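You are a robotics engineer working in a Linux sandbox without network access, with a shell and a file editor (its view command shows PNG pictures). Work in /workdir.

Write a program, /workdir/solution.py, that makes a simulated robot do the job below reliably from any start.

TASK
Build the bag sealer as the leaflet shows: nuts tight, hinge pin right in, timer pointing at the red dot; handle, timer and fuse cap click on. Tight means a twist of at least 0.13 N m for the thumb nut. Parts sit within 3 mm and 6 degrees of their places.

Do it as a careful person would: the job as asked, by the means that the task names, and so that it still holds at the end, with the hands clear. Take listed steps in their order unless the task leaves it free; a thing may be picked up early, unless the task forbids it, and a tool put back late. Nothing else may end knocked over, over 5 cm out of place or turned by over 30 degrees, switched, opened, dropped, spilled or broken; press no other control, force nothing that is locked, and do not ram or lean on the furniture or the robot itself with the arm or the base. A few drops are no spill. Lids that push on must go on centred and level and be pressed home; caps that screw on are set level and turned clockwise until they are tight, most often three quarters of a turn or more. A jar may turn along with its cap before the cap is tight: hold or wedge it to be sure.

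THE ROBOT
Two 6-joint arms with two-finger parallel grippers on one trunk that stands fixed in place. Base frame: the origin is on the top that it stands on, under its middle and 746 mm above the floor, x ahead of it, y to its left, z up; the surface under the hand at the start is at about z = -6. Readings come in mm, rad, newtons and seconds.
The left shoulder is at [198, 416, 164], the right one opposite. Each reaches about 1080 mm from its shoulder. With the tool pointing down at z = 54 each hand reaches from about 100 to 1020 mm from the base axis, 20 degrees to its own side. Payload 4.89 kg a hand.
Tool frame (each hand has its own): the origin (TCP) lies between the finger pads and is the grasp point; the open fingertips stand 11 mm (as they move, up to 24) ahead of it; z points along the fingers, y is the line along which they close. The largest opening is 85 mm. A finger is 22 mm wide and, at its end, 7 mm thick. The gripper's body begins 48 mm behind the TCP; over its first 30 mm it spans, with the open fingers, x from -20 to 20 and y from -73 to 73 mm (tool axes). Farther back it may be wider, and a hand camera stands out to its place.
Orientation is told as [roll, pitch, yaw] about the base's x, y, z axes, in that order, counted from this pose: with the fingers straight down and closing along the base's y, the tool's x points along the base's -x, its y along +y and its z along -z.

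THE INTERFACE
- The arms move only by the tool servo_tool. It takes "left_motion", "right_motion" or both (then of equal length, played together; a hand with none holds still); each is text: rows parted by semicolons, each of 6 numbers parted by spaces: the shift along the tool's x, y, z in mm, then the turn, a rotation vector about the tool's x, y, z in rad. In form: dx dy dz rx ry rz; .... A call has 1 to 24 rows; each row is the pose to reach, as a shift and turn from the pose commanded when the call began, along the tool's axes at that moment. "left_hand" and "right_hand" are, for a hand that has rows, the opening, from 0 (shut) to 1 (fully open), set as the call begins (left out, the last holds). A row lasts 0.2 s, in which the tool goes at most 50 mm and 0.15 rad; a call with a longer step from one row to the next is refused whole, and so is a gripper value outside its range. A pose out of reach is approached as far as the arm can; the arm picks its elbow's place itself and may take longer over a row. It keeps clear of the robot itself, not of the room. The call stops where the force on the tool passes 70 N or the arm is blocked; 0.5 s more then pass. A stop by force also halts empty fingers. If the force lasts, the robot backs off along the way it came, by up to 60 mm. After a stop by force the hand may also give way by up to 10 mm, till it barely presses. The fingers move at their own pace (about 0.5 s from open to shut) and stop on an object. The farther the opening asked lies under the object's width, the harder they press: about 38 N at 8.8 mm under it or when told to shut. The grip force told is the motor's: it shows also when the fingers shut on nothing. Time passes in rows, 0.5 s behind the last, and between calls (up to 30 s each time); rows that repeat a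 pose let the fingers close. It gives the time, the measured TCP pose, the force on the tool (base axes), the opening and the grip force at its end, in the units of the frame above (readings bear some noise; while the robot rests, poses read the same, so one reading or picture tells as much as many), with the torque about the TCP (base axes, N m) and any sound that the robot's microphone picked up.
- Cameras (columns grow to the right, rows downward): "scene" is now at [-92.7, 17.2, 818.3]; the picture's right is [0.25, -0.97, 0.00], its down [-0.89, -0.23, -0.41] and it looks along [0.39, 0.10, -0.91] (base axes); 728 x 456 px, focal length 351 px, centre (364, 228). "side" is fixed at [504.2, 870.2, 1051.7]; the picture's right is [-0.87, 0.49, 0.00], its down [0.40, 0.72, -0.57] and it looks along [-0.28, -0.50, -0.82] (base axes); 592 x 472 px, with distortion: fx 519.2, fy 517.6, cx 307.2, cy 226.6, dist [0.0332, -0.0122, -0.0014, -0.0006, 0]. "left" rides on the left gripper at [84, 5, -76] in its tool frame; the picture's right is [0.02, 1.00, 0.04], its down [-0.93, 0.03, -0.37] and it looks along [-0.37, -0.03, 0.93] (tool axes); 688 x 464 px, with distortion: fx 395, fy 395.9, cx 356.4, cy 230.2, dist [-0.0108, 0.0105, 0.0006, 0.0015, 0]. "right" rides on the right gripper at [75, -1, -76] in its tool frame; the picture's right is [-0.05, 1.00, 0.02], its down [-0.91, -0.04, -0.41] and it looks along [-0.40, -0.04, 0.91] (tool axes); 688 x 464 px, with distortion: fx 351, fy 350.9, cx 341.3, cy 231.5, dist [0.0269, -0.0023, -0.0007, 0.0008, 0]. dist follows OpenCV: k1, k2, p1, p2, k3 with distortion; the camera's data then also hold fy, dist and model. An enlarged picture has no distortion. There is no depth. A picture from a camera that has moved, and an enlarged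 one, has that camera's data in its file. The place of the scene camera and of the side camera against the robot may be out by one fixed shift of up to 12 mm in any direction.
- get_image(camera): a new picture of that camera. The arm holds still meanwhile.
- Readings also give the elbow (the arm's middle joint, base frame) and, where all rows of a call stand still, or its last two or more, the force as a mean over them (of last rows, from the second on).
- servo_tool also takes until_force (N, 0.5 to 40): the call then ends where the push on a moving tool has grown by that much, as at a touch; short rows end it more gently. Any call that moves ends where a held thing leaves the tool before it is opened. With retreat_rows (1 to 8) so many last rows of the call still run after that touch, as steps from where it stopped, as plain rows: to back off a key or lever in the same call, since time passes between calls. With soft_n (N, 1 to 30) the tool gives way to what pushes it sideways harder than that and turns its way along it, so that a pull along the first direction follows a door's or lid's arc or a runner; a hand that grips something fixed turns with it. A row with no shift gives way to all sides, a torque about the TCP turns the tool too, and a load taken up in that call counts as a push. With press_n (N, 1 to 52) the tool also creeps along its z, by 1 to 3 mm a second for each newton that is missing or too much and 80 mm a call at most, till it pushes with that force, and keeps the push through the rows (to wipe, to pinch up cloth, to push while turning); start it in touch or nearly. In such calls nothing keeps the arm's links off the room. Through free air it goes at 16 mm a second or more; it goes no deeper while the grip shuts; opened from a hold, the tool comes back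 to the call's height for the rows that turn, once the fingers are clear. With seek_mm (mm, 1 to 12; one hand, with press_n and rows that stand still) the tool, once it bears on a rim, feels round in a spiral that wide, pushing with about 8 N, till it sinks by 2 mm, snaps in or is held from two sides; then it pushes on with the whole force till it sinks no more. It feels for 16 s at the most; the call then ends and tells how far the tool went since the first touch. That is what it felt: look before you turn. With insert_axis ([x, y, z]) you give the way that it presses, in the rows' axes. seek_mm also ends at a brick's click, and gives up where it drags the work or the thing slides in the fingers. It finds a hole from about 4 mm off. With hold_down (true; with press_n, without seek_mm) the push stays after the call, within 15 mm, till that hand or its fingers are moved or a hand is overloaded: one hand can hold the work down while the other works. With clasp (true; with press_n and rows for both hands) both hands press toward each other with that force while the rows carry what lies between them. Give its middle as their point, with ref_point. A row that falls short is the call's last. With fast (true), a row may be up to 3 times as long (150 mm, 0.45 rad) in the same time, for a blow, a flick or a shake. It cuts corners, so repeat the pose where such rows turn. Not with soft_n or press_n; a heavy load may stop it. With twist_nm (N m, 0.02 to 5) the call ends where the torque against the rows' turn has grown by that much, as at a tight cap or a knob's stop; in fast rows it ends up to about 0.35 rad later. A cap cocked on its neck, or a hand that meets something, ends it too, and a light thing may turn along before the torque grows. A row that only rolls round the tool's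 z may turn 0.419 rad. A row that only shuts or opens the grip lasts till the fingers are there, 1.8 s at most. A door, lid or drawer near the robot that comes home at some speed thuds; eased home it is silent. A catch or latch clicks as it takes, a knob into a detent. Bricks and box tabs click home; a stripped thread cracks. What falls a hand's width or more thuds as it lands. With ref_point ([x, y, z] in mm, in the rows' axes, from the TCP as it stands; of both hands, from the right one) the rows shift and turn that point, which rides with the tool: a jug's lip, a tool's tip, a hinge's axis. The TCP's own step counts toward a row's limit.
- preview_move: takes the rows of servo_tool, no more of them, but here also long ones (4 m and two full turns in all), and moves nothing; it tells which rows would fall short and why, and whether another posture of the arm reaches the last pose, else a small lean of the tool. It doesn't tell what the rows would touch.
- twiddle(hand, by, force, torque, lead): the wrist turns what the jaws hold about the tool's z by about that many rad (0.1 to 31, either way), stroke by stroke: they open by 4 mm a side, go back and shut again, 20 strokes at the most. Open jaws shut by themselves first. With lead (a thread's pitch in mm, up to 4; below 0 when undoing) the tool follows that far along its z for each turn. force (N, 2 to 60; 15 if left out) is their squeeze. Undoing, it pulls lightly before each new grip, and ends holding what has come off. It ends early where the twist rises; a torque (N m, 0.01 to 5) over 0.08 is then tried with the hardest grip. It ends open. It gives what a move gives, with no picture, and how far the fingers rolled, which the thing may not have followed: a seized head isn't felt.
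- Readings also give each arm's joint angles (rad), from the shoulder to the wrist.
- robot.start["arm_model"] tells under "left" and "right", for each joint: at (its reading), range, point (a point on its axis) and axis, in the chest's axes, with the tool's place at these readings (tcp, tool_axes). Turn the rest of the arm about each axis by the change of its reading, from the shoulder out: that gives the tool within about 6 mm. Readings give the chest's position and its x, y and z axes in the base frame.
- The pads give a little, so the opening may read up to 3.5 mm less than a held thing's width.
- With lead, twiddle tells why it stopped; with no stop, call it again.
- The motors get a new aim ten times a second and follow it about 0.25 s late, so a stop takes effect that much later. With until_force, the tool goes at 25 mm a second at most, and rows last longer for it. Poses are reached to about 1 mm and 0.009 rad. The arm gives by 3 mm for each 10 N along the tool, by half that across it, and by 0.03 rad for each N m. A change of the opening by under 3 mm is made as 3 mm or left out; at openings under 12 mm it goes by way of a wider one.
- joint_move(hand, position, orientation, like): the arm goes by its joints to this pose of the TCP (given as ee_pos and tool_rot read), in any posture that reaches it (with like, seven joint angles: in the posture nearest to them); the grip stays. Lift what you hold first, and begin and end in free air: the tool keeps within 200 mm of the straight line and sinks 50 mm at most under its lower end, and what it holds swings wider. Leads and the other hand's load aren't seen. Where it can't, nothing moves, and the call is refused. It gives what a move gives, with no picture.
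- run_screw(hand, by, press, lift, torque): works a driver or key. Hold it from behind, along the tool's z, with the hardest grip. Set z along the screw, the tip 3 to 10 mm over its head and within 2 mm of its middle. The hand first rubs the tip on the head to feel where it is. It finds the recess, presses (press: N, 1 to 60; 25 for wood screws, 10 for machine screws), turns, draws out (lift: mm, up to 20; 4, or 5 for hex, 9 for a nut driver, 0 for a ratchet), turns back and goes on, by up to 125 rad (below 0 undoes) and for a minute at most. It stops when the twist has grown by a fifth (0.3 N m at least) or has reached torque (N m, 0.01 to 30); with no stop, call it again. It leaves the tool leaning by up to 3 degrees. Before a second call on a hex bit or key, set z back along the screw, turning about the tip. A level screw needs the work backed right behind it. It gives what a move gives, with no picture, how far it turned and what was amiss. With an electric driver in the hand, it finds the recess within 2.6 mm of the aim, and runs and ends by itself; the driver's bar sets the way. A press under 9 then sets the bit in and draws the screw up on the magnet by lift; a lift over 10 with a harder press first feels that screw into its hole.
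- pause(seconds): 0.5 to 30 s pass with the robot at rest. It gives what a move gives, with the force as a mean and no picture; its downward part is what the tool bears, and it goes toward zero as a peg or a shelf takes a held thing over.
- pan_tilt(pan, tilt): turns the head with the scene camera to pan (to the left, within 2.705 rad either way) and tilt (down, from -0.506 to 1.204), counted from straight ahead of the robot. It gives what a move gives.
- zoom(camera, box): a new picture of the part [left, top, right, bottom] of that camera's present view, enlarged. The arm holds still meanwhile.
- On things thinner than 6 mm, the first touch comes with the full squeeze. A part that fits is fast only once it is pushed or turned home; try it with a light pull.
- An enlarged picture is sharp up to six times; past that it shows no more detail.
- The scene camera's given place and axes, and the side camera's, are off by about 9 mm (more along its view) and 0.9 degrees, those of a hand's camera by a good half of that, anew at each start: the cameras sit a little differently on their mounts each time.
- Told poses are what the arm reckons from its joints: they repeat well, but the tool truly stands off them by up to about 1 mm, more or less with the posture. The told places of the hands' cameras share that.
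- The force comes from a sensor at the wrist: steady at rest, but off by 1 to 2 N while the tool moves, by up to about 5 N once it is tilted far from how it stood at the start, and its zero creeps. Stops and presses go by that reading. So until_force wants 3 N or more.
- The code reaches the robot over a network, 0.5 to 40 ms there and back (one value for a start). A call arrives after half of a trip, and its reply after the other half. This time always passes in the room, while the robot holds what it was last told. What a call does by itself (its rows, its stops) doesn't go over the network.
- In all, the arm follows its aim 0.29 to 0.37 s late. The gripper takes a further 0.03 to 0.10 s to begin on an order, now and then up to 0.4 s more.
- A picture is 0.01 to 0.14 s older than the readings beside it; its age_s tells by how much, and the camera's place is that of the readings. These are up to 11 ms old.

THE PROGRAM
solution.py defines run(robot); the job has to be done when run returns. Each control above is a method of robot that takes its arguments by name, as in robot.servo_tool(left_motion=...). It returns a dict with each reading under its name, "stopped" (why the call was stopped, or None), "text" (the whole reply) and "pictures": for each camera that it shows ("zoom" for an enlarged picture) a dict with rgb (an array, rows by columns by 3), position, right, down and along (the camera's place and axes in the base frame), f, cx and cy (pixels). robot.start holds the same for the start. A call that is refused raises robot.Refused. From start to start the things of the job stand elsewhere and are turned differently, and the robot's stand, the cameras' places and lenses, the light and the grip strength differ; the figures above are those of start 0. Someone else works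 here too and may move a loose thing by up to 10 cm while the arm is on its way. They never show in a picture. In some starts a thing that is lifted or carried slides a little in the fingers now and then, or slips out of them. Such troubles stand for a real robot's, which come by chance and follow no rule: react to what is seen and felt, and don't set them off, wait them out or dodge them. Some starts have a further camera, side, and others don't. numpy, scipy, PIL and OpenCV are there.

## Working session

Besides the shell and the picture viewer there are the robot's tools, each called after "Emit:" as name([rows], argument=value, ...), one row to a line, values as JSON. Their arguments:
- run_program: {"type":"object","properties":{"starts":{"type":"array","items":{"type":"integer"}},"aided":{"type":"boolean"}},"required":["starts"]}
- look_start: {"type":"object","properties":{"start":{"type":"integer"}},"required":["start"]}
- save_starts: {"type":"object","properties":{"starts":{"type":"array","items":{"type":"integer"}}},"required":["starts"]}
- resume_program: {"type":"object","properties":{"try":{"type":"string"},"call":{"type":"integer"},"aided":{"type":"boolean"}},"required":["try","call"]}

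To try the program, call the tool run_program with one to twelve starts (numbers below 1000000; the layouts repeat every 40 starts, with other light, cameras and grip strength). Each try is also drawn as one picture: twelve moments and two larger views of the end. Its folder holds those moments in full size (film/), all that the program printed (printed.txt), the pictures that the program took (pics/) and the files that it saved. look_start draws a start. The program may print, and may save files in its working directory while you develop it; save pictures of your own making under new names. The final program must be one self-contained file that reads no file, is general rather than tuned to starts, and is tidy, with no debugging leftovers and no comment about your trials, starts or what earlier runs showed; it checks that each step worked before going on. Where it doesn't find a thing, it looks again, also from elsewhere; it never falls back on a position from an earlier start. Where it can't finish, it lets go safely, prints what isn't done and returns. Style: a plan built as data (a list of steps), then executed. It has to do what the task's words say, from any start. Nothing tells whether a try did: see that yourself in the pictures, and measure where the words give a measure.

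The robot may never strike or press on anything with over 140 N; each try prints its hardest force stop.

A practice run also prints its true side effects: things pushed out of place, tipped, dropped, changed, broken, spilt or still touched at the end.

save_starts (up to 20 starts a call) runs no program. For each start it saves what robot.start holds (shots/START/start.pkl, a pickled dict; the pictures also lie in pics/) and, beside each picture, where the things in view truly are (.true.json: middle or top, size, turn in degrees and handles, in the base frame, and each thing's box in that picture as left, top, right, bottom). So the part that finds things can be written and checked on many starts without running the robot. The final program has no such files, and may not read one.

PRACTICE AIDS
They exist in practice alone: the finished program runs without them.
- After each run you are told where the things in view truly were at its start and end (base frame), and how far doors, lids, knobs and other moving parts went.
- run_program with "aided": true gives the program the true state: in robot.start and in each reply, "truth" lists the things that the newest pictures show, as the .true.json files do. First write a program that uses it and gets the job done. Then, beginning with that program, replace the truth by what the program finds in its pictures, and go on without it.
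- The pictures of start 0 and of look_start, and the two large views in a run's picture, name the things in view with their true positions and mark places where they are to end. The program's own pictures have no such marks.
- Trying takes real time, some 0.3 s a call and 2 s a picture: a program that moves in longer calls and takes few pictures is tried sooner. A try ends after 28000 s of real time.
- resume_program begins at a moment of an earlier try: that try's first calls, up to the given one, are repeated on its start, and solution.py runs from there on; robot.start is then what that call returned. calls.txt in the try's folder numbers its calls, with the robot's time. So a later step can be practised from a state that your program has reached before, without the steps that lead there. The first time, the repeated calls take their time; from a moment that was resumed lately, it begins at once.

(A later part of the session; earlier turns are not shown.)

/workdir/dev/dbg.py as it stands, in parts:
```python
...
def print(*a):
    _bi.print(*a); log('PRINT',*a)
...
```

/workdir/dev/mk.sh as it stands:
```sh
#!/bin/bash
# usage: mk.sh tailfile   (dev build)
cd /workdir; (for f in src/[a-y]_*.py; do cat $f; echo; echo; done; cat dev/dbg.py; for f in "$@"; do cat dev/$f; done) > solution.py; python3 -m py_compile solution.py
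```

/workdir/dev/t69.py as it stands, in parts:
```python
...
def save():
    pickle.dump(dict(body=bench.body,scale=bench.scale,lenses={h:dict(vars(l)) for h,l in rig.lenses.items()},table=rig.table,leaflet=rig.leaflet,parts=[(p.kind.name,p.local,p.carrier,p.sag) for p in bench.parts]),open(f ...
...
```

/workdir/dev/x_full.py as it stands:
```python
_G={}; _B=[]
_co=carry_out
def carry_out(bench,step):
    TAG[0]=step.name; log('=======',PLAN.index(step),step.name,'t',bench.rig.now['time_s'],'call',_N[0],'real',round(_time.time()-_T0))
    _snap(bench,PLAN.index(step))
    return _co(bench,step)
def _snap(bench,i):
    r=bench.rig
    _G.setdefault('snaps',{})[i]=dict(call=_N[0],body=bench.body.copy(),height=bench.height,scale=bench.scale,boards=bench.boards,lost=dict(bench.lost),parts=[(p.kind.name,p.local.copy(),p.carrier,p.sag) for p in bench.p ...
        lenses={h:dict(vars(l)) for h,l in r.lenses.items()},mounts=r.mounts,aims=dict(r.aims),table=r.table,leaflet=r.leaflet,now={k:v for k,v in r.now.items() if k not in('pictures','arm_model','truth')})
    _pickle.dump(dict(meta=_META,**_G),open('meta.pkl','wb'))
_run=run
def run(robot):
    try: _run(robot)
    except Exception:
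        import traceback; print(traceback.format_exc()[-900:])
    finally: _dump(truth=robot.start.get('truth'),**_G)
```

Emit:
run_program(starts=[579,580,581,582,583,584,585,586,587,588,589,590], aided=false)

```text
start 579: the program ran to its end; ended at 1836 s after 953 calls; force stops 0; side effects: none; picture: runs/039_start579/film.png
truly, at the start (base frame, mm): sealer body middle [414.0, 21.0, 48.0], turned 158.0 degrees; insulating bar middle [282.0, -146.0, 20.0], turned 6.0 degrees; heating strip middle [421.0, 261.0, 17.0], turned -171.0 degrees; non-stick cover middle [291.0, -224.0, 16.0], turned 6.0 degrees; clamp strip middle [423.0, 346.0, 17.0], turned 17.0 degrees; clamp strip middle [420.0, 300.0, 17.0], turned 15.0 degrees; ceramic fuse middle [407.0, 380.0, 22.0], turned -76.0 degrees; pressure arm middle [307.0, -313.0, 28.0], turned 22.0 degrees; hinge pin middle [554.0, 375.0, 13.0], turned -93.0 degrees; thumb nut middle [265.0, 398.0, 7.0], turned -84.0 degrees; thumb nut middle [300.0, 453.0, 12.0], turned 123.0 degrees; thumb nut middle [333.0, 403.0, 12.0], turned 75.0 degrees; thumb nut middle [370.0, 460.0, 12.0], turned 10.0 degrees; fuse cap middle [555.0, 255.0, 18.0], turned -52.0 degrees; timer knob middle [540.0, 320.0, 15.0], turned -172.0 degrees; arm handle middle [458.0, 398.0, 22.0], turned -7.0 degrees
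truly, at the end (base frame, mm): sealer body middle [413.0, 20.0, 48.0], turned 158.0 degrees; insulating bar middle [429.0, -7.0, 54.0], turned -22.0 degrees; heating strip middle [429.0, -7.0, 62.0], turned 158.0 degrees; non-stick cover middle [428.0, -8.0, 58.0], turned -22.0 degrees; clamp strip middle [419.0, -30.0, 59.0], turned -22.0 degrees; clamp strip middle [438.0, 16.0, 59.0], turned -22.0 degrees; ceramic fuse middle [547.0, 13.0, 71.0], turned -76.0 degrees; pressure arm middle [411.0, 0.0, 84.0], turned 158.0 degrees; hinge pin middle [295.0, 52.0, 83.0], turned 158.0 degrees; thumb nut middle [356.0, -4.0, 68.0], turned -87.0 degrees; thumb nut middle [374.0, 41.0, 68.0], turned 113.0 degrees; thumb nut middle [502.0, -10.0, 68.0], turned 142.0 degrees; thumb nut middle [483.0, -56.0, 68.0], turned 83.0 degrees; fuse cap middle [546.0, 13.0, 78.0], turned -66.0 degrees; timer knob middle [450.0, 47.0, 64.0], turned 158.0 degrees; arm handle middle [512.0, -41.0, 110.0], turned 53.0 degrees
fuse cap: the fingers closed to 11.3 mm, not to 20.4
fuse cap: it is no longer where it was seen
The bag sealer is built.

start 580: the program ran to its end; ended at 1792 s after 970 calls; force stops 0; side effects: none; picture: runs/039_start580/film.png
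truly, at the start (base frame, mm): sealer body middle [309.0, 47.0, 45.0], turned 175.0 degrees; insulating bar middle [311.0, -198.0, 18.0], turned 169.0 degrees; heating strip middle [412.0, 288.0, 15.0], turned 5.0 degrees; non-stick cover middle [316.0, -260.0, 15.0], turned -9.0 degrees; clamp strip middle [424.0, 370.0, 15.0], turned 3.0 degrees; clamp strip middle [416.0, 329.0, 15.0], turned -178.0 degrees; ceramic fuse middle [418.0, 419.0, 20.0], turned 110.0 degrees; pressure arm middle [299.0, -342.0, 29.0], turned -9.0 degrees; hinge pin middle [549.0, 381.0, 12.0], turned -99.0 degrees; thumb nut middle [258.0, 452.0, 2.0], turned 81.0 degrees; thumb nut middle [270.0, 486.0, 2.0], turned -42.0 degrees; thumb nut middle [390.0, 439.0, 11.0], turned 59.0 degrees; thumb nut middle [373.0, 522.0, 2.0], turned 68.0 degrees; fuse cap middle [287.0, 410.0, 16.0], turned 137.0 degrees; timer knob middle [244.0, 366.0, 5.0], turned -169.0 degrees; arm handle middle [556.0, 302.0, 20.0], turned 133.0 degrees
truly, at the end (base frame, mm): sealer body middle [309.0, 48.0, 45.0], turned 175.0 degrees; insulating bar middle [330.0, 27.0, 50.0], turned 175.0 degrees; heating strip middle [330.0, 27.0, 58.0], turned -5.0 degrees; non-stick cover middle [330.0, 27.0, 54.0], turned -5.0 degrees; clamp strip middle [328.0, 4.0, 55.0], turned -5.0 degrees; clamp strip middle [332.0, 51.0, 55.0], turned 174.0 degrees; ceramic fuse middle [432.0, 77.0, 66.0], turned 72.0 degrees; pressure arm middle [312.0, 29.0, 79.0], turned 175.0 degrees; hinge pin middle [193.0, 45.0, 77.0], turned 175.0 degrees; thumb nut middle [263.0, 10.0, 63.0], turned -34.0 degrees; thumb nut middle [267.0, 56.0, 63.0], turned -115.0 degrees; thumb nut middle [397.0, 44.0, 63.0], turned 21.0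 degrees; thumb nut middle [393.0, -2.0, 63.0], turned -49.0 degrees; fuse cap middle [431.0, 77.0, 73.0], turned 111.0 degrees; timer knob middle [335.0, 82.0, 60.0], turned 173.0 degrees; arm handle middle [415.0, 19.0, 103.0], turned -176.0 degrees
The bag sealer is built.

start 581: the program ran to its end; ended at 1742 s after 969 calls; force stops 0; side effects: none; picture: runs/039_start581/film.png
truly, at the start (base frame, mm): sealer body middle [302.0, -22.0, 43.0], turned -169.0 degrees; insulating bar middle [374.0, -265.0, 15.0], turned -169.0 degrees; heating strip middle [270.0, 141.0, 12.0], turned -156.0 degrees; non-stick cover middle [367.0, -350.0, 12.0], turned 4.0 degrees; clamp strip middle [229.0, 221.0, 12.0], turned 23.0 degrees; clamp strip middle [251.0, 175.0, 12.0], turned 18.0 degrees; ceramic fuse middle [182.0, 269.0, 17.0], turned -122.0 degrees; pressure arm middle [369.0, -422.0, 25.0], turned 11.0 degrees; hinge pin middle [332.0, 306.0, 9.0], turned -63.0 degrees; thumb nut middle [144.0, 130.0, 8.0], turned -98.0 degrees; thumb nut middle [83.0, 239.0, 8.0], turned -121.0 degrees; thumb nut middle [140.0, 252.0, 8.0], turned -159.0 degrees; fuse cap middle [300.0, 346.0, 13.0], turned 178.0 degrees; timer knob middle [258.0, 332.0, 11.0], turned -105.0 degrees; arm handle middle [109.0, 167.0, 17.0], turned 125.0 degrees; leaflet middle [622.0, -18.0, 126.0], turned -80.0 degrees
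truly, at the end (base frame, mm): sealer body middle [302.0, -22.0, 43.0], turned -169.0 degrees; insulating bar middle [329.0, -37.0, 49.0], turned -169.0 degrees; heating strip middle [329.0, -37.0, 57.0], turned -169.0 degrees; non-stick cover middle [330.0, -36.0, 54.0], turned 11.0 degrees; clamp strip middle [334.0, -61.0, 54.0], turned 11.0 degrees; clamp strip middle [325.0, -13.0, 54.0], turned 11.0 degrees; ceramic fuse middle [417.0, 44.0, 65.0], turned 87.0 degrees; pressure arm middle [310.0, -41.0, 79.0], turned -169.0 degrees; hinge pin middle [185.0, -60.0, 78.0], turned -170.0 degrees; thumb nut middle [392.0, 0.0, 63.0], turned 158.0 degrees; thumb nut middle [257.0, -26.0, 63.0], turned 104.0 degrees; thumb nut middle [267.0, -74.0, 63.0], turned 75.0 degrees; thumb nut middle [401.0, -48.0, 63.0], turned -34.0 degrees; fuse cap middle [416.0, 44.0, 73.0], turned 162.0 degrees; timer knob middle [318.0, 20.0, 59.0], turned -169.0 degrees; arm handle middle [416.0, -21.0, 104.0], turned 152.0 degrees
arm handle: it is no longer where it was seen
The bag sealer is built.

start 582: the program ran to its end; ended at 2007 s after 1040 calls; force stops 0; side effects: none; picture: runs/039_start582/film.png
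truly, at the start (base frame, mm): sealer body middle [283.0, -144.0, 41.0], turned -6.0 degrees; insulating bar middle [302.0, -342.0, 13.0], turned -169.0 degrees; heating strip middle [337.0, 68.0, 10.0], turned 17.0 degrees; non-stick cover middle [306.0, -428.0, 9.0], turned 14.0 degrees; clamp strip middle [321.0, 151.0, 10.0], turned 10.0 degrees; clamp strip middle [330.0, 112.0, 10.0], turned 12.0 degrees; ceramic fuse middle [336.0, 192.0, 15.0], turned -94.0 degrees; pressure arm middle [323.0, -514.0, 25.0], turned 14.0 degrees; hinge pin middle [445.0, 210.0, 6.0], turned -80.0 degrees; thumb nut middle [214.0, 194.0, 5.0], turned -46.0 degrees; thumb nut middle [186.0, 232.0, 5.0], turned 48.0 degrees; thumb nut middle [254.0, 176.0, 5.0], turned -40.0 degrees; thumb nut middle [362.0, 242.0, 5.0], turned -35.0 degrees; fuse cap middle [193.0, 311.0, 2.0], turned 14.0 degrees; timer knob middle [439.0, 246.0, 8.0], turned 151.0 degrees; arm handle middle [211.0, 77.0, 15.0], turned 54.0 degrees
truly, at the end (base frame, mm): sealer body middle [282.0, -145.0, 41.0], turned -6.0 degrees; insulating bar middle [260.0, -123.0, 46.0], turned 174.0 degrees; heating strip middle [260.0, -123.0, 54.0], turned -6.0 degrees; non-stick cover middle [260.0, -123.0, 51.0], turned -6.0 degrees; clamp strip middle [263.0, -99.0, 51.0], turned -6.0 degrees; clamp strip middle [257.0, -147.0, 51.0], turned -6.0 degrees; ceramic fuse middle [155.0, -174.0, 62.0], turned -89.0 degrees; pressure arm middle [280.0, -125.0, 76.0], turned -6.0 degrees; hinge pin middle [403.0, -143.0, 74.0], turned -6.0 degrees; thumb nut middle [330.0, -106.0, 60.0], turned 180.0 degrees; thumb nut middle [195.0, -92.0, 60.0], turned -5.0 degrees; thumb nut middle [190.0, -140.0, 60.0],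 turned -134.0 degrees; thumb nut middle [325.0, -154.0, 60.0], turned -95.0 degrees; fuse cap middle [155.0, -174.0, 70.0], turned 101.0 degrees; timer knob middle [254.0, -180.0, 56.0], turned -4.0 degrees; arm handle middle [174.0, -114.0, 101.0], turned 109.0 degrees
thumb nut: it is no longer where it was seen
The bag sealer is built.

start 583: the program ran to its end; ended at 1693 s after 944 calls; force stops 0; side effects: none; picture: runs/039_start583/film.png
truly, at the start (base frame, mm): sealer body middle [315.0, -44.0, 44.0], turned -27.0 degrees; insulating bar middle [323.0, -307.0, 17.0], turned -173.0 degrees; heating strip middle [366.0, 151.0, 14.0], turned -174.0 degrees; non-stick cover middle [332.0, -388.0, 13.0], turned 16.0 degrees; clamp strip middle [356.0, 242.0, 14.0], turned -176.0 degrees; clamp strip middle [365.0, 193.0, 14.0], turned 179.0 degrees; ceramic fuse middle [354.0, 276.0, 19.0], turned 173.0 degrees; pressure arm middle [353.0, -483.0, 24.0], turned -2.0 degrees; hinge pin middle [480.0, 284.0, 10.0], turned -84.0 degrees; thumb nut middle [233.0, 243.0, 9.0], turned 66.0 degrees; thumb nut middle [232.0, 363.0, 1.0], turned 93.0 degrees; thumb nut middle [316.0, 296.0, 9.0], turned 73.0 degrees; thumb nut middle [285.0, 322.0, 9.0], turned -32.0 degrees; fuse cap middle [256.0, 284.0, 15.0], turned -111.0 degrees; timer knob middle [460.0, 350.0, 12.0], turned 75.0 degrees; arm handle middle [487.0, 197.0, 19.0], turned 9.0 degrees
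truly, at the end (base frame, mm): sealer body middle [314.0, -43.0, 44.0], turned -27.0 degrees; insulating bar middle [302.0, -15.0, 49.0], turned 153.0 degrees; heating strip middle [301.0, -15.0, 58.0], turned 153.0 degrees; non-stick cover middle [301.0, -16.0, 54.0], turned -27.0 degrees; clamp strip middle [312.0, 6.0, 55.0], turned 153.0 degrees; clamp strip middle [291.0, -36.0, 55.0], turned 153.0 degrees; ceramic fuse middle [186.0, -25.0, 66.0], turned -172.0 degrees; pressure arm middle [319.0, -24.0, 79.0], turned -27.0 degrees; hinge pin middle [426.0, -84.0, 78.0], turned -28.0 degrees; thumb nut middle [231.0, -6.0, 63.0], turned 32.0 degrees; thumb nut middle [252.0, 37.0, 63.0], turned 59.0 degrees; thumb nut middle [372.0, -25.0, 63.0], turned 38.0 degrees; thumb nut middle [350.0, -67.0, 63.0], turned -78.0 degrees; fuse cap middle [185.0, -25.0, 73.0], turned -95.0 degrees; timer knob middle [275.0, -66.0, 60.0], turned -27.0 degrees; arm handle middle [225.0, 25.0, 104.0], turned -110.0 degrees
The bag sealer is built.

start 584: the program ran to its end; ended at 2161 s after 1099 calls; force stops 0; side effects: none; picture: runs/039_start584/film.png
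truly, at the start (base frame, mm): sealer body middle [356.0, 97.0, 44.0], turned -82.0 degrees; insulating bar middle [267.0, -186.0, 17.0], turned -10.0 degrees; heating strip middle [349.0, 279.0, 14.0], turned 168.0 degrees; non-stick cover middle [277.0, -246.0, 14.0], turned -6.0 degrees; clamp strip middle [355.0, 367.0, 14.0], turned 178.0 degrees; clamp strip middle [353.0, 327.0, 14.0], turned 178.0 degrees; ceramic fuse middle [341.0, 415.0, 19.0], turned 17.0 degrees; pressure arm middle [264.0, -330.0, 28.0], turned -6.0 degrees; hinge pin middle [479.0, 394.0, 10.0], turned -93.0 degrees; thumb nut middle [221.0, 399.0, 9.0], turned 122.0 degrees; thumb nut middle [248.0, 478.0, 9.0], turned -111.0 degrees; thumb nut middle [364.0, 443.0, 9.0], turned -104.0 degrees; thumb nut middle [294.0, 476.0, 9.0], turned -63.0 degrees; fuse cap middle [491.0, 328.0, 15.0], turned 21.0 degrees; timer knob middle [433.0, 425.0, 12.0], turned -155.0 degrees; arm handle middle [396.0, 514.0, 10.0], turned -15.0 degrees
truly, at the end (base frame, mm): sealer body middle [354.0, 98.0, 44.0], turned -82.0 degrees; insulating bar middle [370.0, 124.0, 49.0], turned -81.0 degrees; heating strip middle [370.0, 124.0, 57.0], turned 99.0 degrees; non-stick cover middle [370.0, 124.0, 54.0], turned 98.0 degrees; clamp strip middle [393.0, 127.0, 54.0], turned 98.0 degrees; clamp strip middle [346.0, 120.0, 54.0], turned 98.0 degrees; ceramic fuse middle [296.0, 210.0, 65.0], turned 16.0 degrees; pressure arm middle [373.0, 105.0, 78.0], turned -82.0 degrees; hinge pin middle [385.0, -16.0, 77.0], turned -81.0 degrees; thumb nut middle [337.0, 185.0, 62.0], turned 58.0 degrees; thumb nut middle [383.0, 192.0, 62.0], turned 167.0 degrees; thumb nut middle [402.0, 62.0, 62.0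], turned 47.0 degrees; thumb nut middle [356.0, 55.0, 62.0], turned 149.0 degrees; fuse cap middle [296.0, 211.0, 72.0], turned 80.0 degrees; timer knob middle [315.0, 116.0, 59.0], turned -82.0 degrees; arm handle middle [358.0, 208.0, 102.0], turned -92.0 degrees
thumb nut: the fingers met something beside it
thumb nut: the fingers closed to 6.8 mm, not to 16.4
thumb nut: it is no longer where it was seen
timer knob: it has slipped out of the fingers
timer knob: the fingers met something beside it
timer knob: the fingers met something beside it
timer knob: the fingers met something beside it
timer knob: the fingers met something beside it
timer knob: it lies otherwise than it seemed
timer knob: it has slipped out of the fingers
The bag sealer is built.

start 585: the program ran to its end; ended at 1792 s after 978 calls; force stops 0; side effects: none; picture: runs/039_start585/film.png
truly, at the start (base frame, mm): sealer body middle [331.0, 154.0, 39.0], turned 174.0 degrees; insulating bar middle [194.0, -55.0, 13.0], turned 174.0 degrees; heating strip middle [395.0, 300.0, 9.0], turned -3.0 degrees; non-stick cover middle [213.0, -141.0, 9.0], turned 3.0 degrees; clamp strip middle [404.0, 382.0, 10.0], turned -8.0 degrees; clamp strip middle [398.0, 343.0, 10.0], turned 178.0 degrees; ceramic fuse middle [410.0, 450.0, 14.0], turned 158.0 degrees; pressure arm middle [235.0, -250.0, 20.0], turned 111.0 degrees; hinge pin middle [529.0, 404.0, 6.0], turned -96.0 degrees; thumb nut middle [284.0, 351.0, 5.0], turned -166.0 degrees; thumb nut middle [304.0, 463.0, 5.0], turned 143.0 degrees; thumb nut middle [363.0, 436.0, 5.0], turned -89.0 degrees; thumb nut middle [366.0, 540.0, -3.0], turned 16.0 degrees; fuse cap middle [512.0, 351.0, 11.0], turned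 170.0 degrees; timer knob middle [475.0, 407.0, 8.0], turned 156.0 degrees; arm handle middle [510.0, 484.0, 14.0], turned 93.0 degrees
truly, at the end (base frame, mm): sealer body middle [330.0, 155.0, 39.0], turned 174.0 degrees; insulating bar middle [351.0, 133.0, 44.0], turned -6.0 degrees; heating strip middle [351.0, 133.0, 52.0], turned -6.0 degrees; non-stick cover middle [352.0, 134.0, 49.0], turned -6.0 degrees; clamp strip middle [348.0, 111.0, 49.0], turned -6.0 degrees; clamp strip middle [354.0, 157.0, 49.0], turned 173.0 degrees; ceramic fuse middle [453.0, 182.0, 60.0], turned 157.0 degrees; pressure arm middle [333.0, 135.0, 73.0], turned 174.0 degrees; hinge pin middle [214.0, 153.0, 72.0], turned 174.0 degrees; thumb nut middle [418.0, 150.0, 58.0], turned 142.0 degrees; thumb nut middle [289.0, 164.0, 58.0], turned 112.0 degrees; thumb nut middle [284.0, 117.0, 58.0], turned 158.0 degrees; thumb nut middle [413.0, 103.0, 58.0], turned -96.0 degrees; fuse cap middle [453.0, 182.0, 68.0], turned 35.0 degrees; timer knob middle [357.0, 188.0, 55.0], turned 174.0 degrees; arm handle middle [436.0, 124.0, 98.0], turned 168.0 degrees
heating strip: it has swung in the fingers
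timer knob: the fingers met something beside it
The bag sealer is built.

start 586: the program ran to its end; ended at 1793 s after 943 calls; force stops 0; side effects: none; picture: runs/039_start586/film.png
truly, at the start (base frame, mm): sealer body middle [279.0, 109.0, 40.0], turned -98.0 degrees; insulating bar middle [219.0, -102.0, 13.0], turned 164.0 degrees; heating strip middle [399.0, 306.0, 9.0], turned 164.0 degrees; non-stick cover middle [220.0, -185.0, 9.0], turned -17.0 degrees; clamp strip middle [419.0, 387.0, 10.0], turned 165.0 degrees; clamp strip middle [410.0, 346.0, 10.0], turned 164.0 degrees; ceramic fuse middle [430.0, 451.0, 15.0], turned 4.0 degrees; pressure arm middle [145.0, -277.0, 20.0], turned 5.0 degrees; hinge pin middle [553.0, 390.0, 6.0], turned -103.0 degrees; thumb nut middle [285.0, 511.0, -4.0], turned 163.0 degrees; thumb nut middle [360.0, 514.0, 5.0], turned 167.0 degrees; thumb nut middle [387.0, 453.0, 5.0], turned 65.0 degrees; thumb nut middle [404.0, 538.0, -4.0], turned -83.0 degrees; fuse cap middle [312.0, 535.0, 11.0], turned -13.0 degrees; timer knob middle [525.0, 459.0, 8.0], turned -39.0 degrees; arm handle middle [559.0, 289.0, 15.0], turned 157.0 degrees
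truly, at the end (base frame, mm): sealer body middle [277.0, 109.0, 40.0], turned -98.0 degrees; insulating bar middle [299.0, 131.0, 45.0], turned 82.0 degrees; heating strip middle [300.0, 131.0, 54.0], turned 82.0 degrees; non-stick cover middle [299.0, 130.0, 50.0], turned -98.0 degrees; clamp strip middle [323.0, 127.0, 51.0], turned 82.0 degrees; clamp strip middle [275.0, 134.0, 51.0], turned 82.0 degrees; ceramic fuse middle [252.0, 237.0, 62.0], turned -34.0 degrees; pressure arm middle [297.0, 111.0, 75.0], turned -98.0 degrees; hinge pin middle [275.0, -11.0, 74.0], turned -98.0 degrees; thumb nut middle [314.0, 60.0, 59.0], turned -26.0 degrees; thumb nut middle [266.0, 67.0, 59.0], turned -5.0 degrees; thumb nut middle [285.0, 201.0, 59.0], turned -41.0 degrees; thumb nut middle [333.0, 194.0, 59.0], turned 79.0 degrees; fuse cap middle [252.0, 238.0, 70.0], turned -81.0 degrees; timer knob middle [243.0, 139.0, 56.0], turned -98.0 degrees; arm handle middle [312.0, 217.0, 101.0], turned 89.0 degrees
thumb nut: the fingers met something beside it
The bag sealer is built.

start 587: the program ran to its end; ended at 1636 s after 914 calls; force stops 0; side effects: none; picture: runs/039_start587/film.png
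truly, at the start (base frame, mm): sealer body middle [377.0, -119.0, 44.0], turned 85.0 degrees; insulating bar middle [339.0, -367.0, 18.0], turned -165.0 degrees; heating strip middle [263.0, 117.0, 15.0], turned 17.0 degrees; non-stick cover middle [363.0, -433.0, 14.0], turned 15.0 degrees; clamp strip middle [241.0, 195.0, 15.0], turned 15.0 degrees; clamp strip middle [250.0, 153.0, 15.0], turned 17.0 degrees; ceramic fuse middle [224.0, 223.0, 20.0], turned -101.0 degrees; pressure arm middle [380.0, -515.0, 29.0], turned 15.0 degrees; hinge pin middle [356.0, 257.0, 11.0], turned -77.0 degrees; thumb nut middle [124.0, 223.0, 10.0], turned -16.0 degrees; thumb nut middle [161.0, 217.0, 10.0], turned -53.0 degrees; thumb nut middle [178.0, 297.0, 10.0], turned 17.0 degrees; fuse cap middle [451.0, 124.0, 8.0], turned -167.0 degrees; timer knob middle [232.0, 295.0, 13.0], turned 162.0 degrees; arm handle middle [378.0, 303.0, 20.0], turned 173.0 degrees; leaflet middle [644.0, -97.0, 129.0], turned -81.0 degrees
truly, at the end (base frame, mm): sealer body middle [375.0, -118.0, 44.0], turned 85.0 degrees; insulating bar middle [355.0, -140.0, 49.0], turned -95.0 degrees; heating strip middle [355.0, -139.0, 57.0], turned -95.0 degrees; non-stick cover middle [354.0, -139.0, 54.0], turned 85.0 degrees; clamp strip middle [332.0, -138.0, 55.0], turned -95.0 degrees; clamp strip middle [378.0, -142.0, 55.0], turned -95.0 degrees; ceramic fuse middle [406.0, -241.0, 66.0], turned -105.0 degrees; pressure arm middle [357.0, -122.0, 78.0], turned 85.0 degrees; hinge pin middle [372.0, -3.0, 77.0], turned 85.0 degrees; thumb nut middle [337.0, -73.0, 63.0], turned -115.0 degrees; thumb nut middle [326.0, -202.0, 63.0], turned -42.0 degrees; thumb nut middle [372.0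, -206.0, 63.0], turned 168.0 degrees; thumb nut middle [384.0, -77.0, 63.0], turned -144.0 degrees; fuse cap middle [406.0, -240.0, 73.0], turned 160.0 degrees; timer knob middle [410.0, -144.0, 60.0], turned 85.0 degrees; arm handle middle [349.0, -224.0, 103.0], turned 65.0 degrees
The bag sealer is built.

start 588: the program ran to its end; ended at 1892 s after 962 calls; force stops 0; side effects: none; picture: runs/039_start588/film.png
truly, at the start (base frame, mm): sealer body middle [286.0, 105.0, 40.0], turned 66.0 degrees; insulating bar middle [231.0, -94.0, 13.0], turned 162.0 degrees; heating strip middle [378.0, 330.0, 10.0], turned 167.0 degrees; non-stick cover middle [215.0, -159.0, 10.0], turned -14.0 degrees; clamp strip middle [399.0, 407.0, 11.0], turned 166.0 degrees; clamp strip middle [390.0, 367.0, 11.0], turned 169.0 degrees; ceramic fuse middle [390.0, 444.0, 15.0], turned 5.0 degrees; pressure arm middle [191.0, -239.0, 25.0], turned -14.0 degrees; hinge pin middle [527.0, 412.0, 7.0], turned -103.0 degrees; thumb nut middle [312.0, 490.0, 6.0], turned 44.0 degrees; thumb nut middle [261.0, 512.0, -3.0], turned 55.0 degrees; thumb nut middle [341.0, 477.0, 6.0], turned 122.0 degrees; thumb nut middle [357.0, 537.0, 6.0], turned -170.0 degrees; fuse cap middle [221.0, 394.0, 1.0], turned -107.0 degrees; timer knob middle [310.0, 308.0, 0.0], turned 82.0 degrees; arm handle middle [511.0, 323.0, 15.0], turned 106.0 degrees
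truly, at the end (base frame, mm): sealer body middle [283.0, 106.0, 40.0], turned 65.0 degrees; insulating bar middle [256.0, 93.0, 45.0], turned 65.0 degrees; heating strip middle [256.0, 93.0, 53.0], turned 66.0 degrees; non-stick cover middle [256.0, 93.0, 50.0], turned -114.0 degrees; clamp strip middle [235.0, 103.0, 50.0], turned 66.0 degrees; clamp strip middle [278.0, 83.0, 50.0], turned 66.0 degrees; ceramic fuse middle [271.0, -20.0, 61.0], turned -34.0 degrees; pressure arm middle [265.0, 109.0, 74.0], turned 66.0 degrees; hinge pin middle [319.0, 217.0, 73.0], turned 66.0 degrees; thumb nut middle [262.0, 162.0, 59.0], turned 166.0 degrees; thumb nut middle [305.0, 143.0, 59.0], turned 147.0 degrees; thumb nut middle [250.0, 24.0, 59.0], turned -120.0 degrees; thumb nut middle [208.0, 43.0, 59.0], turned -61.0 degrees; fuse cap middle [271.0, -19.0, 68.0], turned -24.0 degrees; timer knob middle [306.0, 70.0, 55.0], turned 65.0 degrees; arm handle middle [223.0, 15.0, 98.0], turned 81.0 degrees
timer knob: the fingers met something beside it
The bag sealer is built.

start 589: the program ran to its end; ended at 1921 s after 947 calls; force stops 1, the hardest at 70 N; side effects: none; picture: runs/039_start589/film.png
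truly, at the start (base frame, mm): sealer body middle [246.0, -71.0, 49.0], turned -140.0 degrees; insulating bar middle [346.0, -309.0, 22.0], turned -163.0 degrees; heating strip middle [290.0, 132.0, 19.0], turned 18.0 degrees; non-stick cover middle [360.0, -383.0, 18.0], turned 25.0 degrees; clamp strip middle [275.0, 217.0, 19.0], turned 10.0 degrees; clamp strip middle [280.0, 173.0, 19.0], turned -163.0 degrees; ceramic fuse middle [273.0, 254.0, 24.0], turned -159.0 degrees; pressure arm middle [444.0, -473.0, 29.0], turned -3.0 degrees; hinge pin middle [394.0, 274.0, 15.0], turned -79.0 degrees; thumb nut middle [161.0, 192.0, 14.0], turned 5.0 degrees; thumb nut middle [189.0, 257.0, 14.0], turned 75.0 degrees; fuse cap middle [409.0, 198.0, 20.0], turned -15.0 degrees; timer knob middle [279.0, 384.0, 9.0], turned 90.0 degrees; arm handle middle [406.0, 317.0, 24.0], turned -123.0 degrees; leaflet middle [607.0, -33.0, 133.0], turned -79.0 degrees; small parts board middle [283.0, 228.0, 9.0], turned -79.0 degrees
truly, at the end (base frame, mm): sealer body middle [246.0, -70.0, 49.0], turned -140.0 degrees; insulating bar middle [276.0, -69.0, 54.0], turned -140.0 degrees; heating strip middle [276.0, -69.0, 62.0], turned 40.0 degrees; non-stick cover middle [276.0, -69.0, 59.0], turned 40.0 degrees; clamp strip middle [291.0, -87.0, 60.0], turned -140.0 degrees; clamp strip middle [261.0, -51.0, 60.0], turned 40.0 degrees; ceramic fuse middle [312.0, 41.0, 71.0], turned -160.0 degrees; pressure arm middle [262.0, -82.0, 84.0], turned -140.0 degrees; hinge pin middle [165.0, -157.0, 83.0], turned -140.0 degrees; thumb nut middle [312.0, -8.0, 68.0], turned 3.0 degrees; thumb nut middle [343.0, -44.0, 68.0], turned -108.0 degrees; thumb nut middle [241.0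, -131.0, 68.0], turned 110.0 degrees; thumb nut middle [210.0, -94.0, 68.0], turned -56.0 degrees; fuse cap middle [312.0, 41.0, 78.0], turned -106.0 degrees; timer knob middle [240.0, -26.0, 65.0], turned -139.0 degrees; arm handle middle [343.0, -15.0, 109.0], turned -94.0 degrees
thumb nut: it is no longer where it was seen
The bag sealer is built.

start 590: the program ran to its end; ended at 2072 s after 1052 calls; force stops 0; side effects: none; picture: runs/039_start590/film.png
truly, at the start (base frame, mm): sealer body middle [310.0, 104.0, 48.0], turned 156.0 degrees; insulating bar middle [248.0, -84.0, 21.0], turned 168.0 degrees; heating strip middle [353.0, 296.0, 18.0], turned -3.0 degrees; non-stick cover middle [232.0, -158.0, 18.0], turned -12.0 degrees; clamp strip middle [377.0, 378.0, 19.0], turned -13.0 degrees; clamp strip middle [363.0, 336.0, 19.0], turned -9.0 degrees; ceramic fuse middle [387.0, 414.0, 23.0], turned 66.0 degrees; pressure arm middle [148.0, -239.0, 29.0], turned 1.0 degrees; hinge pin middle [504.0, 374.0, 15.0], turned -107.0 degrees; thumb nut middle [196.0, 408.0, 5.0], turned -146.0 degrees; thumb nut middle [299.0, 520.0, 14.0], turned 159.0 degrees; thumb nut middle [318.0, 445.0, 14.0], turned -66.0 degrees; thumb nut middle [362.0, 494.0, 14.0], turned -158.0 degrees; fuse cap middle [296.0, 466.0, 20.0], turned 127.0 degrees; timer knob middle [443.0, 415.0, 17.0], turned 23.0 degrees; arm handle middle [428.0, 548.0, 15.0], turned 41.0 degrees
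truly, at the end (base frame, mm): sealer body middle [309.0, 104.0, 48.0], turned 156.0 degrees; insulating bar middle [323.0, 77.0, 54.0], turned 156.0 degrees; heating strip middle [323.0, 77.0, 62.0], turned -24.0 degrees; non-stick cover middle [322.0, 77.0, 58.0], turned -24.0 degrees; clamp strip middle [313.0, 55.0, 59.0], turned -23.0 degrees; clamp strip middle [333.0, 98.0, 59.0], turned -24.0 degrees; ceramic fuse middle [437.0, 93.0, 70.0], turned -49.0 degrees; pressure arm middle [306.0, 84.0, 83.0], turned 156.0 degrees; hinge pin middle [196.0, 137.0, 82.0], turned 156.0 degrees; thumb nut middle [253.0, 82.0, 67.0], turned -55.0 degrees; thumb nut middle [374.0, 29.0, 67.0], turned -39.0 degrees; thumb nut middle [393.0, 72.0, 67.0], turned 53.0 degrees; thumb nut middle [272.0, 125.0, 67.0], turned -57.0 degrees; fuse cap middle [436.0, 93.0, 77.0], turned 101.0 degrees; timer knob middle [345.0, 128.0, 64.0], turned 157.0 degrees; arm handle middle [402.0, 42.0, 108.0], turned -91.0 degrees
pressure arm: an end stands 2.1 mm high
pressure arm: an end stands 2.2 mm high
The bag sealer is built.
```

```bash
cd /workdir; cat dev/chk.py; cat > /tmp/e39.txt <<'E'
579 413 20 48 158 429 -7 54 -22 429 -7 62 158 428 -8 58 -22 419 -30 59 -22 438 16 59 -22 547 13 71 -76 411 0 84 158 295 52 83 158 356 -4 68 -87 374 41 68 113 502 -10 68 142 483 -56 68 83 546 13 78 -66 450 47 64 158 512 -41 110 53
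580 309 48 45 175 330 27 50 175 330 27 58 -5 330 27 54 -5 328 4 55 -5 332 51 55 174 432 77 66 72 312 29 79 175 193 45 77 175 263 10 63 -34 267 56 63 -115 397 44 63 21 393 -2 63 -49 431 77 73 111 335 82 60 173 415 19 103 -176
581 302 -22 43 -169 329 -37 49 -169 329 -37 57 -169 330 -36 54 11 334 -61 54 11 325 -13 54 11 417 44 65 87 310 -41 79 -169 185 -60 78 -170 392 0 63 158 257 -26 63 104 267 -74 63 75 401 -48 63 -34 416 44 73 162 318 20 59 -169 416 -21 104 152
582 282 -145 41 -6 260 -123 46 174 260 -123 54 -6 260 -123 51 -6 263 -99 51 -6 257 -147 51 -6 155 -174 62 -89 280 -125 76 -6 403 -143 74 -6 330 -106 60 180 195 -92 60 -5 190 -140 60 -134 325 -154 60 -95 155 -174 70 101 254 -180 56 -4 174 -114 101 109
583 314 -43 44 -27 302 -15 49 153 301 -15 58 153 301 -16 54 -27 312 6 55 153 291 -36 55 153 186 -25 66 -172 319 -24 79 -27 426 -84 78 -28 231 -6 63 32 252 37 63 59 372 -25 63 38 350 -67 63 -78 185 -25 73 -95 275 -66 60 -27 225 25 104 -110
584 354 98 44 -82 370 124 49 -81 370 124 57 99 370 124 54 98 393 127 54 98 346 120 54 98 296 210 65 16 373 105 78 -82 385 -16 77 -81 337 185 62 58 383 192 62 167 402 62 62 47 356 55 62 149 296 211 72 80 315 116 59 -82 358 208 102 -92
585 330 155 39 174 351 133 44 -6 351 133 52 -6 352 134 49 -6 348 111 49 -6 354 157 49 173 453 182 60 157 333 135 73 174 214 153 72 174 418 150 58 142 289 164 58 112 284 117 58 158 413 103 58 -96 453 182 68 35 357 188 55 174 436 124 98 168
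586 277 109 40 -98 299 131 45 82 300 131 54 82 299 130 50 -98 323 127 51 82 275 134 51 82 252 237 62 -34 297 111 75 -98 275 -11 74 -98 314 60 59 -26 266 67 59 -5 285 201 59 -41 333 194 59 79 252 238 70 -81 243 139 56 -98 312 217 101 89
587 375 -118 44 85 355 -140 49 -95 355 -139 57 -95 354 -139 54 85 332 -138 55 -95 378 -142 55 -95 406 -241 66 -105 357 -122 78 85 372 -3 77 85 337 -73 63 -115 326 -202 63 -42 372 -206 63 168 384 -77 63 -144 406 -240 73 160 410 -144 60 85 349 -224 103 65
588 283 106 40 65 256 93 45 65 256 93 53 66 256 93 50 -114 235 103 50 66 278 83 50 66 271 -20 61 -34 265 109 74 66 319 217 73 66 262 162 59 166 305 143 59 147 250 24 59 -120 208 43 59 -61 271 -19 68 -24 306 70 55 65 223 15 98 81
589 246 -70 49 -140 276 -69 54 -140 276 -69 62 40 276 -69 59 40 291 -87 60 -140 261 -51 60 40 312 41 71 -160 262 -82 84 -140 165 -157 83 -140 312 -8 68 3 343 -44 68 -108 241 -131 68 110 210 -94 68 -56 312 41 78 -106 240 -26 65 -139 343 -15 109 -94
590 309 104 48 156 323 77 54 156 323 77 62 -24 322 77 58 -24 313 55 59 -23 333 98 59 -24 437 93 70 -49 306 84 83 156 196 137 82 156 253 82 67 -55 374 29 67 -39 393 72 67 53 272 125 67 -57 436 93 77 101 345 128 64 157 402 42 108 -91
E
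python3 dev/chk.py < /tmp/e39.txt; ls runs/039_start589; grep -n -i "stop\|70" runs/039_start589/calls.txt | grep -i "stop" | cut -c1-220 | head -8; head -5 runs/039_start589/calls.txt | cut -c1-200; cmp solution.py old/final_e.py && echo same
```

```text
import sys, numpy as np
N='bar strip cover clamp clamp fuse arm pin nut nut nut nut cap knob handle'.split()
# middles relative to the body's middle, in model units
REF=dict(bar=[(-24,20,5.5)],strip=[(-24,20,14)],cover=[(-24,20,10.5)],clamp=[(-24,-5,11),(-24,45,11)],fuse=[(-127,-44,22.7)],arm=[(-4.5,20,36.3)],pin=[(125,15,35)],
  nut=[(x,y,20) for x in(-95,47) for y in(-5,45)],cap=[(-127,-44,30.5)],knob=[(-24,-39,16.5)],handle=[(-116,20,62.5)])
for line in sys.stdin:
    if not line.strip(): continue
    v=list(map(float,line.split())); s=int(v[0]); P=np.reshape(v[1:],(-1,4)); b=P[0]; a=np.radians(b[3])
    R=np.array([[np.cos(a),np.sin(a),0],[-np.sin(a),np.cos(a),0],[0,0,1]]); L=(P[1:,:3]-b[:3])@R.T
    sc=(L[7,0]-L[12,0])/252
    E=np.array([min((l-sc*np.array(r) for r in REF[n]),key=np.linalg.norm) for n,l in zip(N,L)])
    d=np.linalg.norm(E,axis=1); w=d.argmax()
    ya={n:abs((y-b[3]+p/2)%p-p/2) for n,y in zip(N,P[1:,3]) for p in [dict(bar=180,strip=180,cover=180,clamp=180,arm=360,knob=360,pin=360).get(n)] if p}
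    print(s,'scale %.3f'%sc,'worst %.1f'%d[w],N[w],E[w].round(1),'| max dz %.1f'%abs(E[:,2]).max(),'pin out %.1f'%-E[7,1],'| yaw',max(ya.values()),max(ya,key=ya.get))
579 scale 0.981 worst 2.4 fuse [-2.2 -0.5  0.7] | max dz 0.7 pin out 0.2 | yaw 0.0 bar
580 scale 0.930 worst 2.3 fuse [-1.9  1.3 -0.1] | max dz 0.8 pin out 0.8 | yaw 2.0 knob
581 scale 0.979 worst 1.9 handle [ 1.4  1.2 -0.2] | max dz 0.7 pin out -0.3 | yaw 1.0 pin
582 scale 0.966 worst 1.8 nut [-1.7  0.3 -0.3] | max dz 0.9 pin out -0.1 | yaw 2.0 knob
583 scale 0.958 worst 2.1 nut [-2.1 -0.2 -0.2] | max dz 0.6 pin out 0.1 | yaw 1.0 pin
584 scale 0.941 worst 2.1 nut [-1.9  0.2 -0.8] | max dz 0.8 pin out -0.7 | yaw 1.0 bar
585 scale 0.931 worst 2.1 nut [-2.   0.7  0.4] | max dz 0.8 pin out -0.1 | yaw 1.0 clamp
586 scale 0.966 worst 2.3 nut [-2.3 -0.2 -0.3] | max dz 0.6 pin out -0.2 | yaw 0.0 bar
587 scale 0.925 worst 2.7 fuse [-2.3 -0.9  1. ] | max dz 1.2 pin out 0.9 | yaw 0.0 bar
588 scale 0.929 worst 2.7 handle [-0.  -2.7 -0.1] | max dz 0.5 pin out -0.3 | yaw 1.0 strip
589 scale 0.952 worst 1.8 nut [-1.7  0.7 -0. ] | max dz 0.7 pin out -0.3 | yaw 1.0 knob
590 scale 0.941 worst 2.2 pin [-1.   1.7  1.1] | max dz 1.2 pin out -1.7 | yaw 1.0 knob
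calls.txt
film
film.png
pics
printed.txt
solution.py
1 7.0 s servo_tool
2 9.7 s servo_tool
3 9.7 s get_image
4 13.7 s servo_tool
5 13.7 s get_image
same
```

View /workdir/runs/039_start584/film.png

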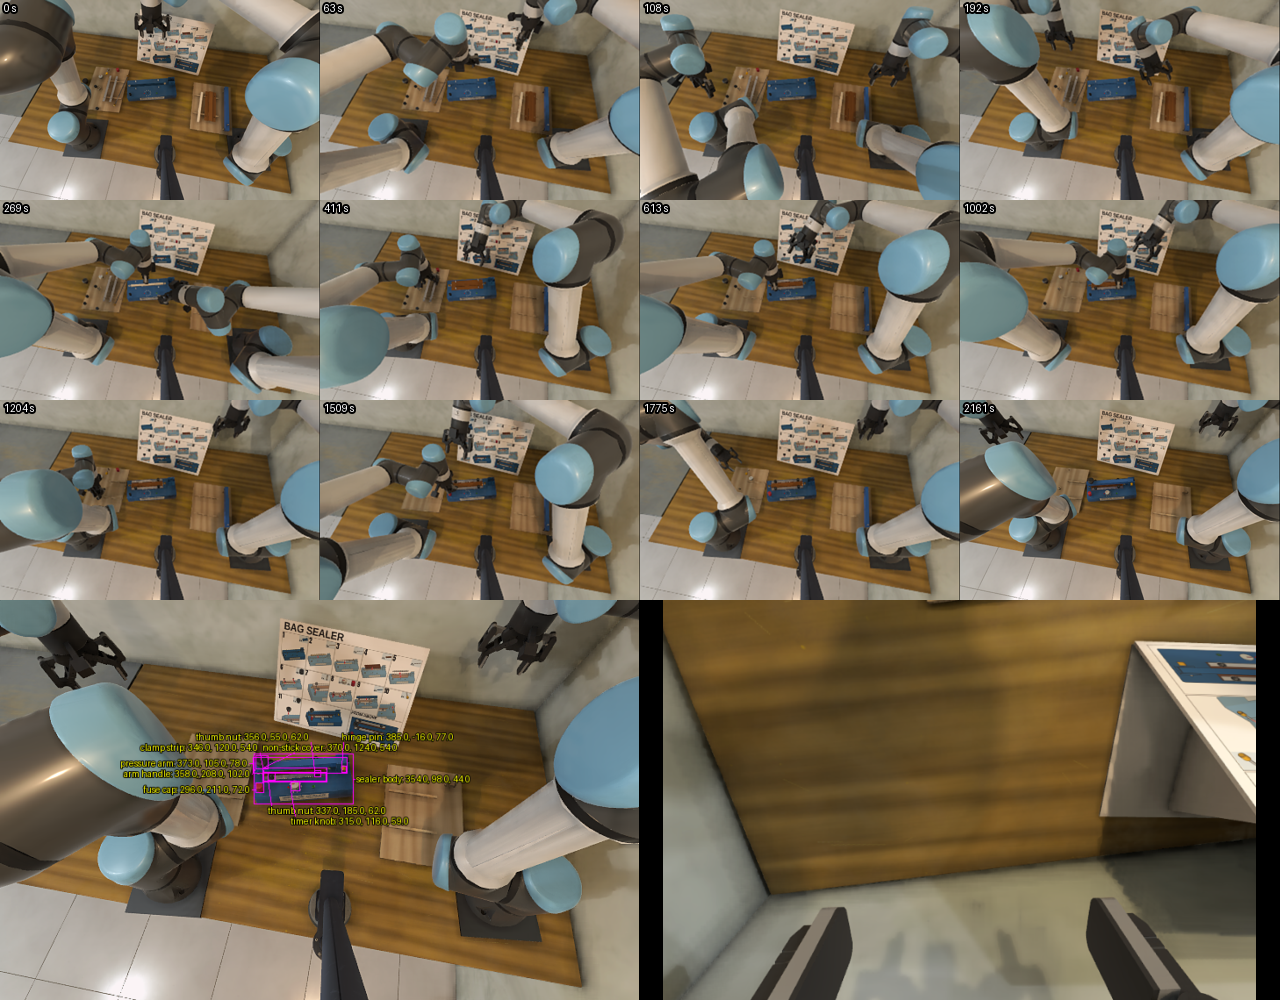

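```bash
cd /workdir; awk '{$1="";$2="";$3="";print}' runs/039_start589/calls.txt | sort | uniq -c; cat runs/039_start589/printed.txt; python3 - <<'E'
import glob
from PIL import Image, ImageDraw
W,H=430,290
m=Image.new('RGB',(W*4,H*3))
for i,s in enumerate(range(579,591)):
    f=sorted(glob.glob(f'runs/039_start{s}/pics/*.png')+glob.glob(f'runs/039_start{s}/pics/*.jpg'),key=lambda p:int(p.split('/')[-1].split('_')[0]))
    print(s,len(f),f[-1])
    im=Image.open(f[-1]).convert('RGB').resize((W,H)); ImageDraw.Draw(im).text((4,4),str(s),fill='yellow'); m.paste(im,(i%4*W,i//4*H))
m.save('/tmp/m.png')
E
```

```text
     28    get_image
    514    servo_tool
     20    twiddle
    385    zoom
thumb nut: it is no longer where it was seen
The bag sealer is built.
579 419 runs/039_start579/pics/1011_zoom.png
580 418 runs/039_start580/pics/1027_zoom.png
581 421 runs/039_start581/pics/1027_zoom.png
582 445 runs/039_start582/pics/1097_zoom.png
583 429 runs/039_start583/pics/1001_zoom.png
584 444 runs/039_start584/pics/1158_zoom.png
585 436 runs/039_start585/pics/1036_zoom.png
586 413 runs/039_start586/pics/998_zoom.png
587 408 runs/039_start587/pics/970_zoom.png
588 419 runs/039_start588/pics/1018_zoom.png
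589 417 runs/039_start589/pics/1005_zoom.png
590 459 runs/039_start590/pics/1110_zoom.png
```

View /tmp/m.png

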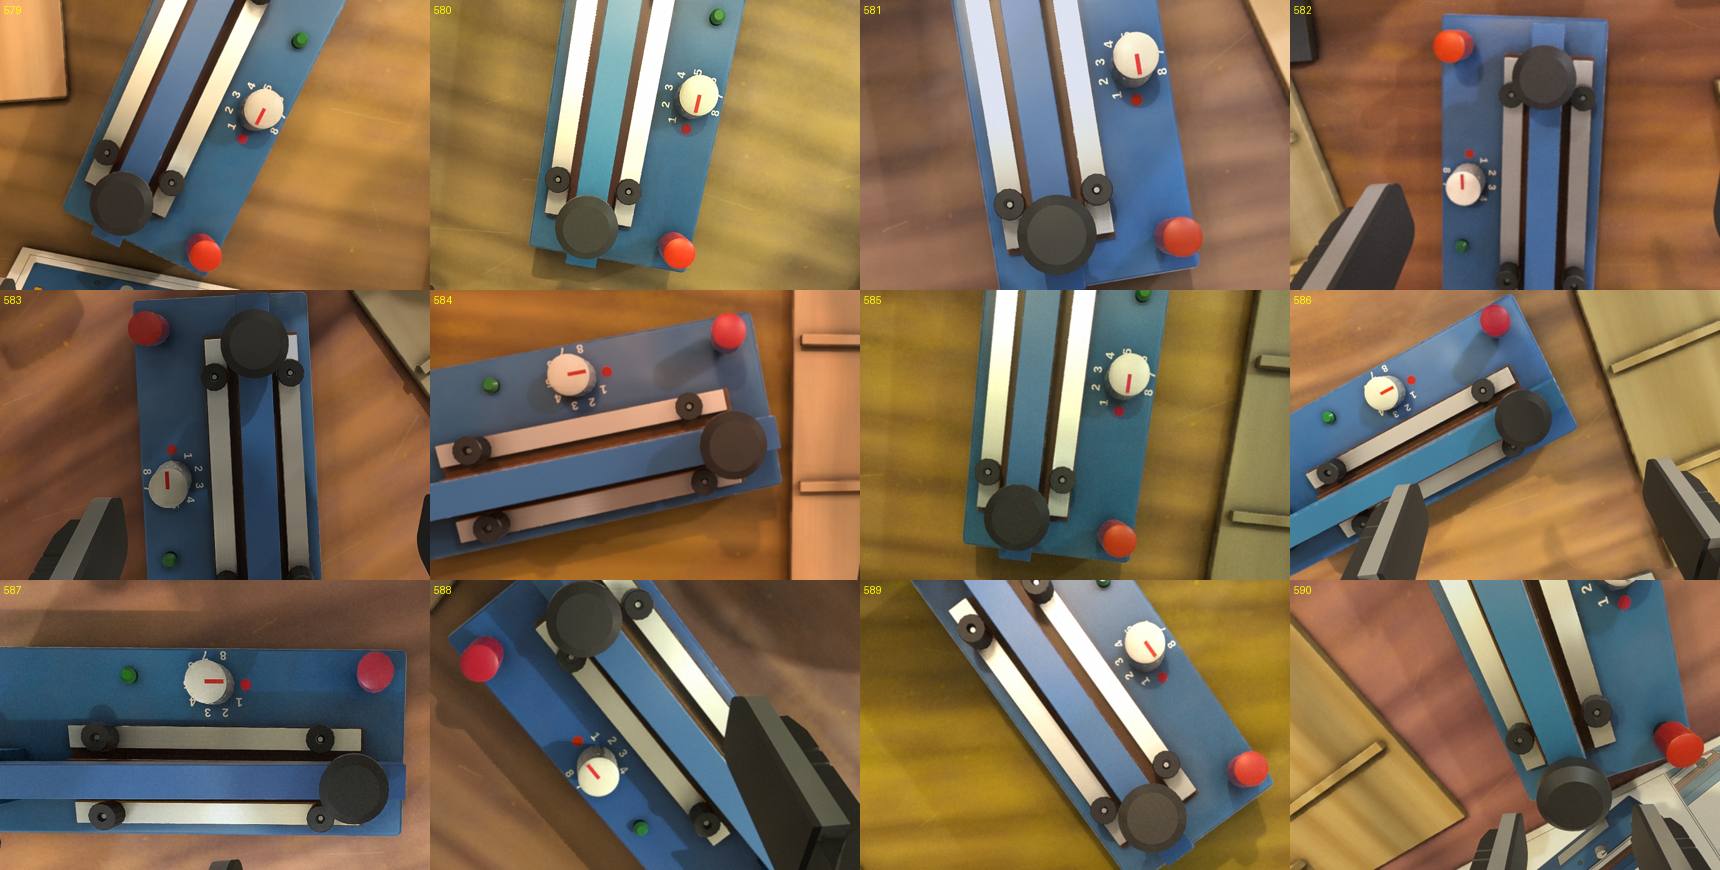

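```bash
cd /workdir/dev; ./mk.sh x_full.py; cd ..; wc -l solution.py; grep -n "def bear" -A22 src/f_rig.py
```

```text
2649 solution.py
324:    def bear(self, hand, way, force, done):
325-        """Push ever harder along the way, giving in sideways, till done() or up to the force; then ease off."""
326-        zero = self.force(hand)
327-        for _ in range(30):
328-            load = self.force(hand) - zero
329-            if done() or -load @ way > force - 3:
330-                break
331-            if self.send(hand, [shift(*1.6 * way + 0.1 * (load - (load @ way) * way)) @ self.aims[hand]])["stopped"]:
332-                break
333-        self.send(hand, straight(self.aims[hand], self.pose(hand), 8))
334-
335-    def wiggle(self, hand, way):
336-        """Feel round in a small circle while going this much farther."""
337-        aim = shift(*way) @ self.aims[hand]
338-        self.send(hand, [shift(*aside) @ aim for aside in circle(0, unit(way), 1.3, 7)[0]] + [aim])
339-
340-    def grip(self, hand, gap):
341-        self.send(hand, [self.aims[hand]] * 3, gap)
342-        return self.gap(hand)
343-
344-    def release(self, hand, back=35):
345-        """Open the fingers a little and draw them back."""
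346-        self.grip(hand, opened(self.gap(hand), 7))
```

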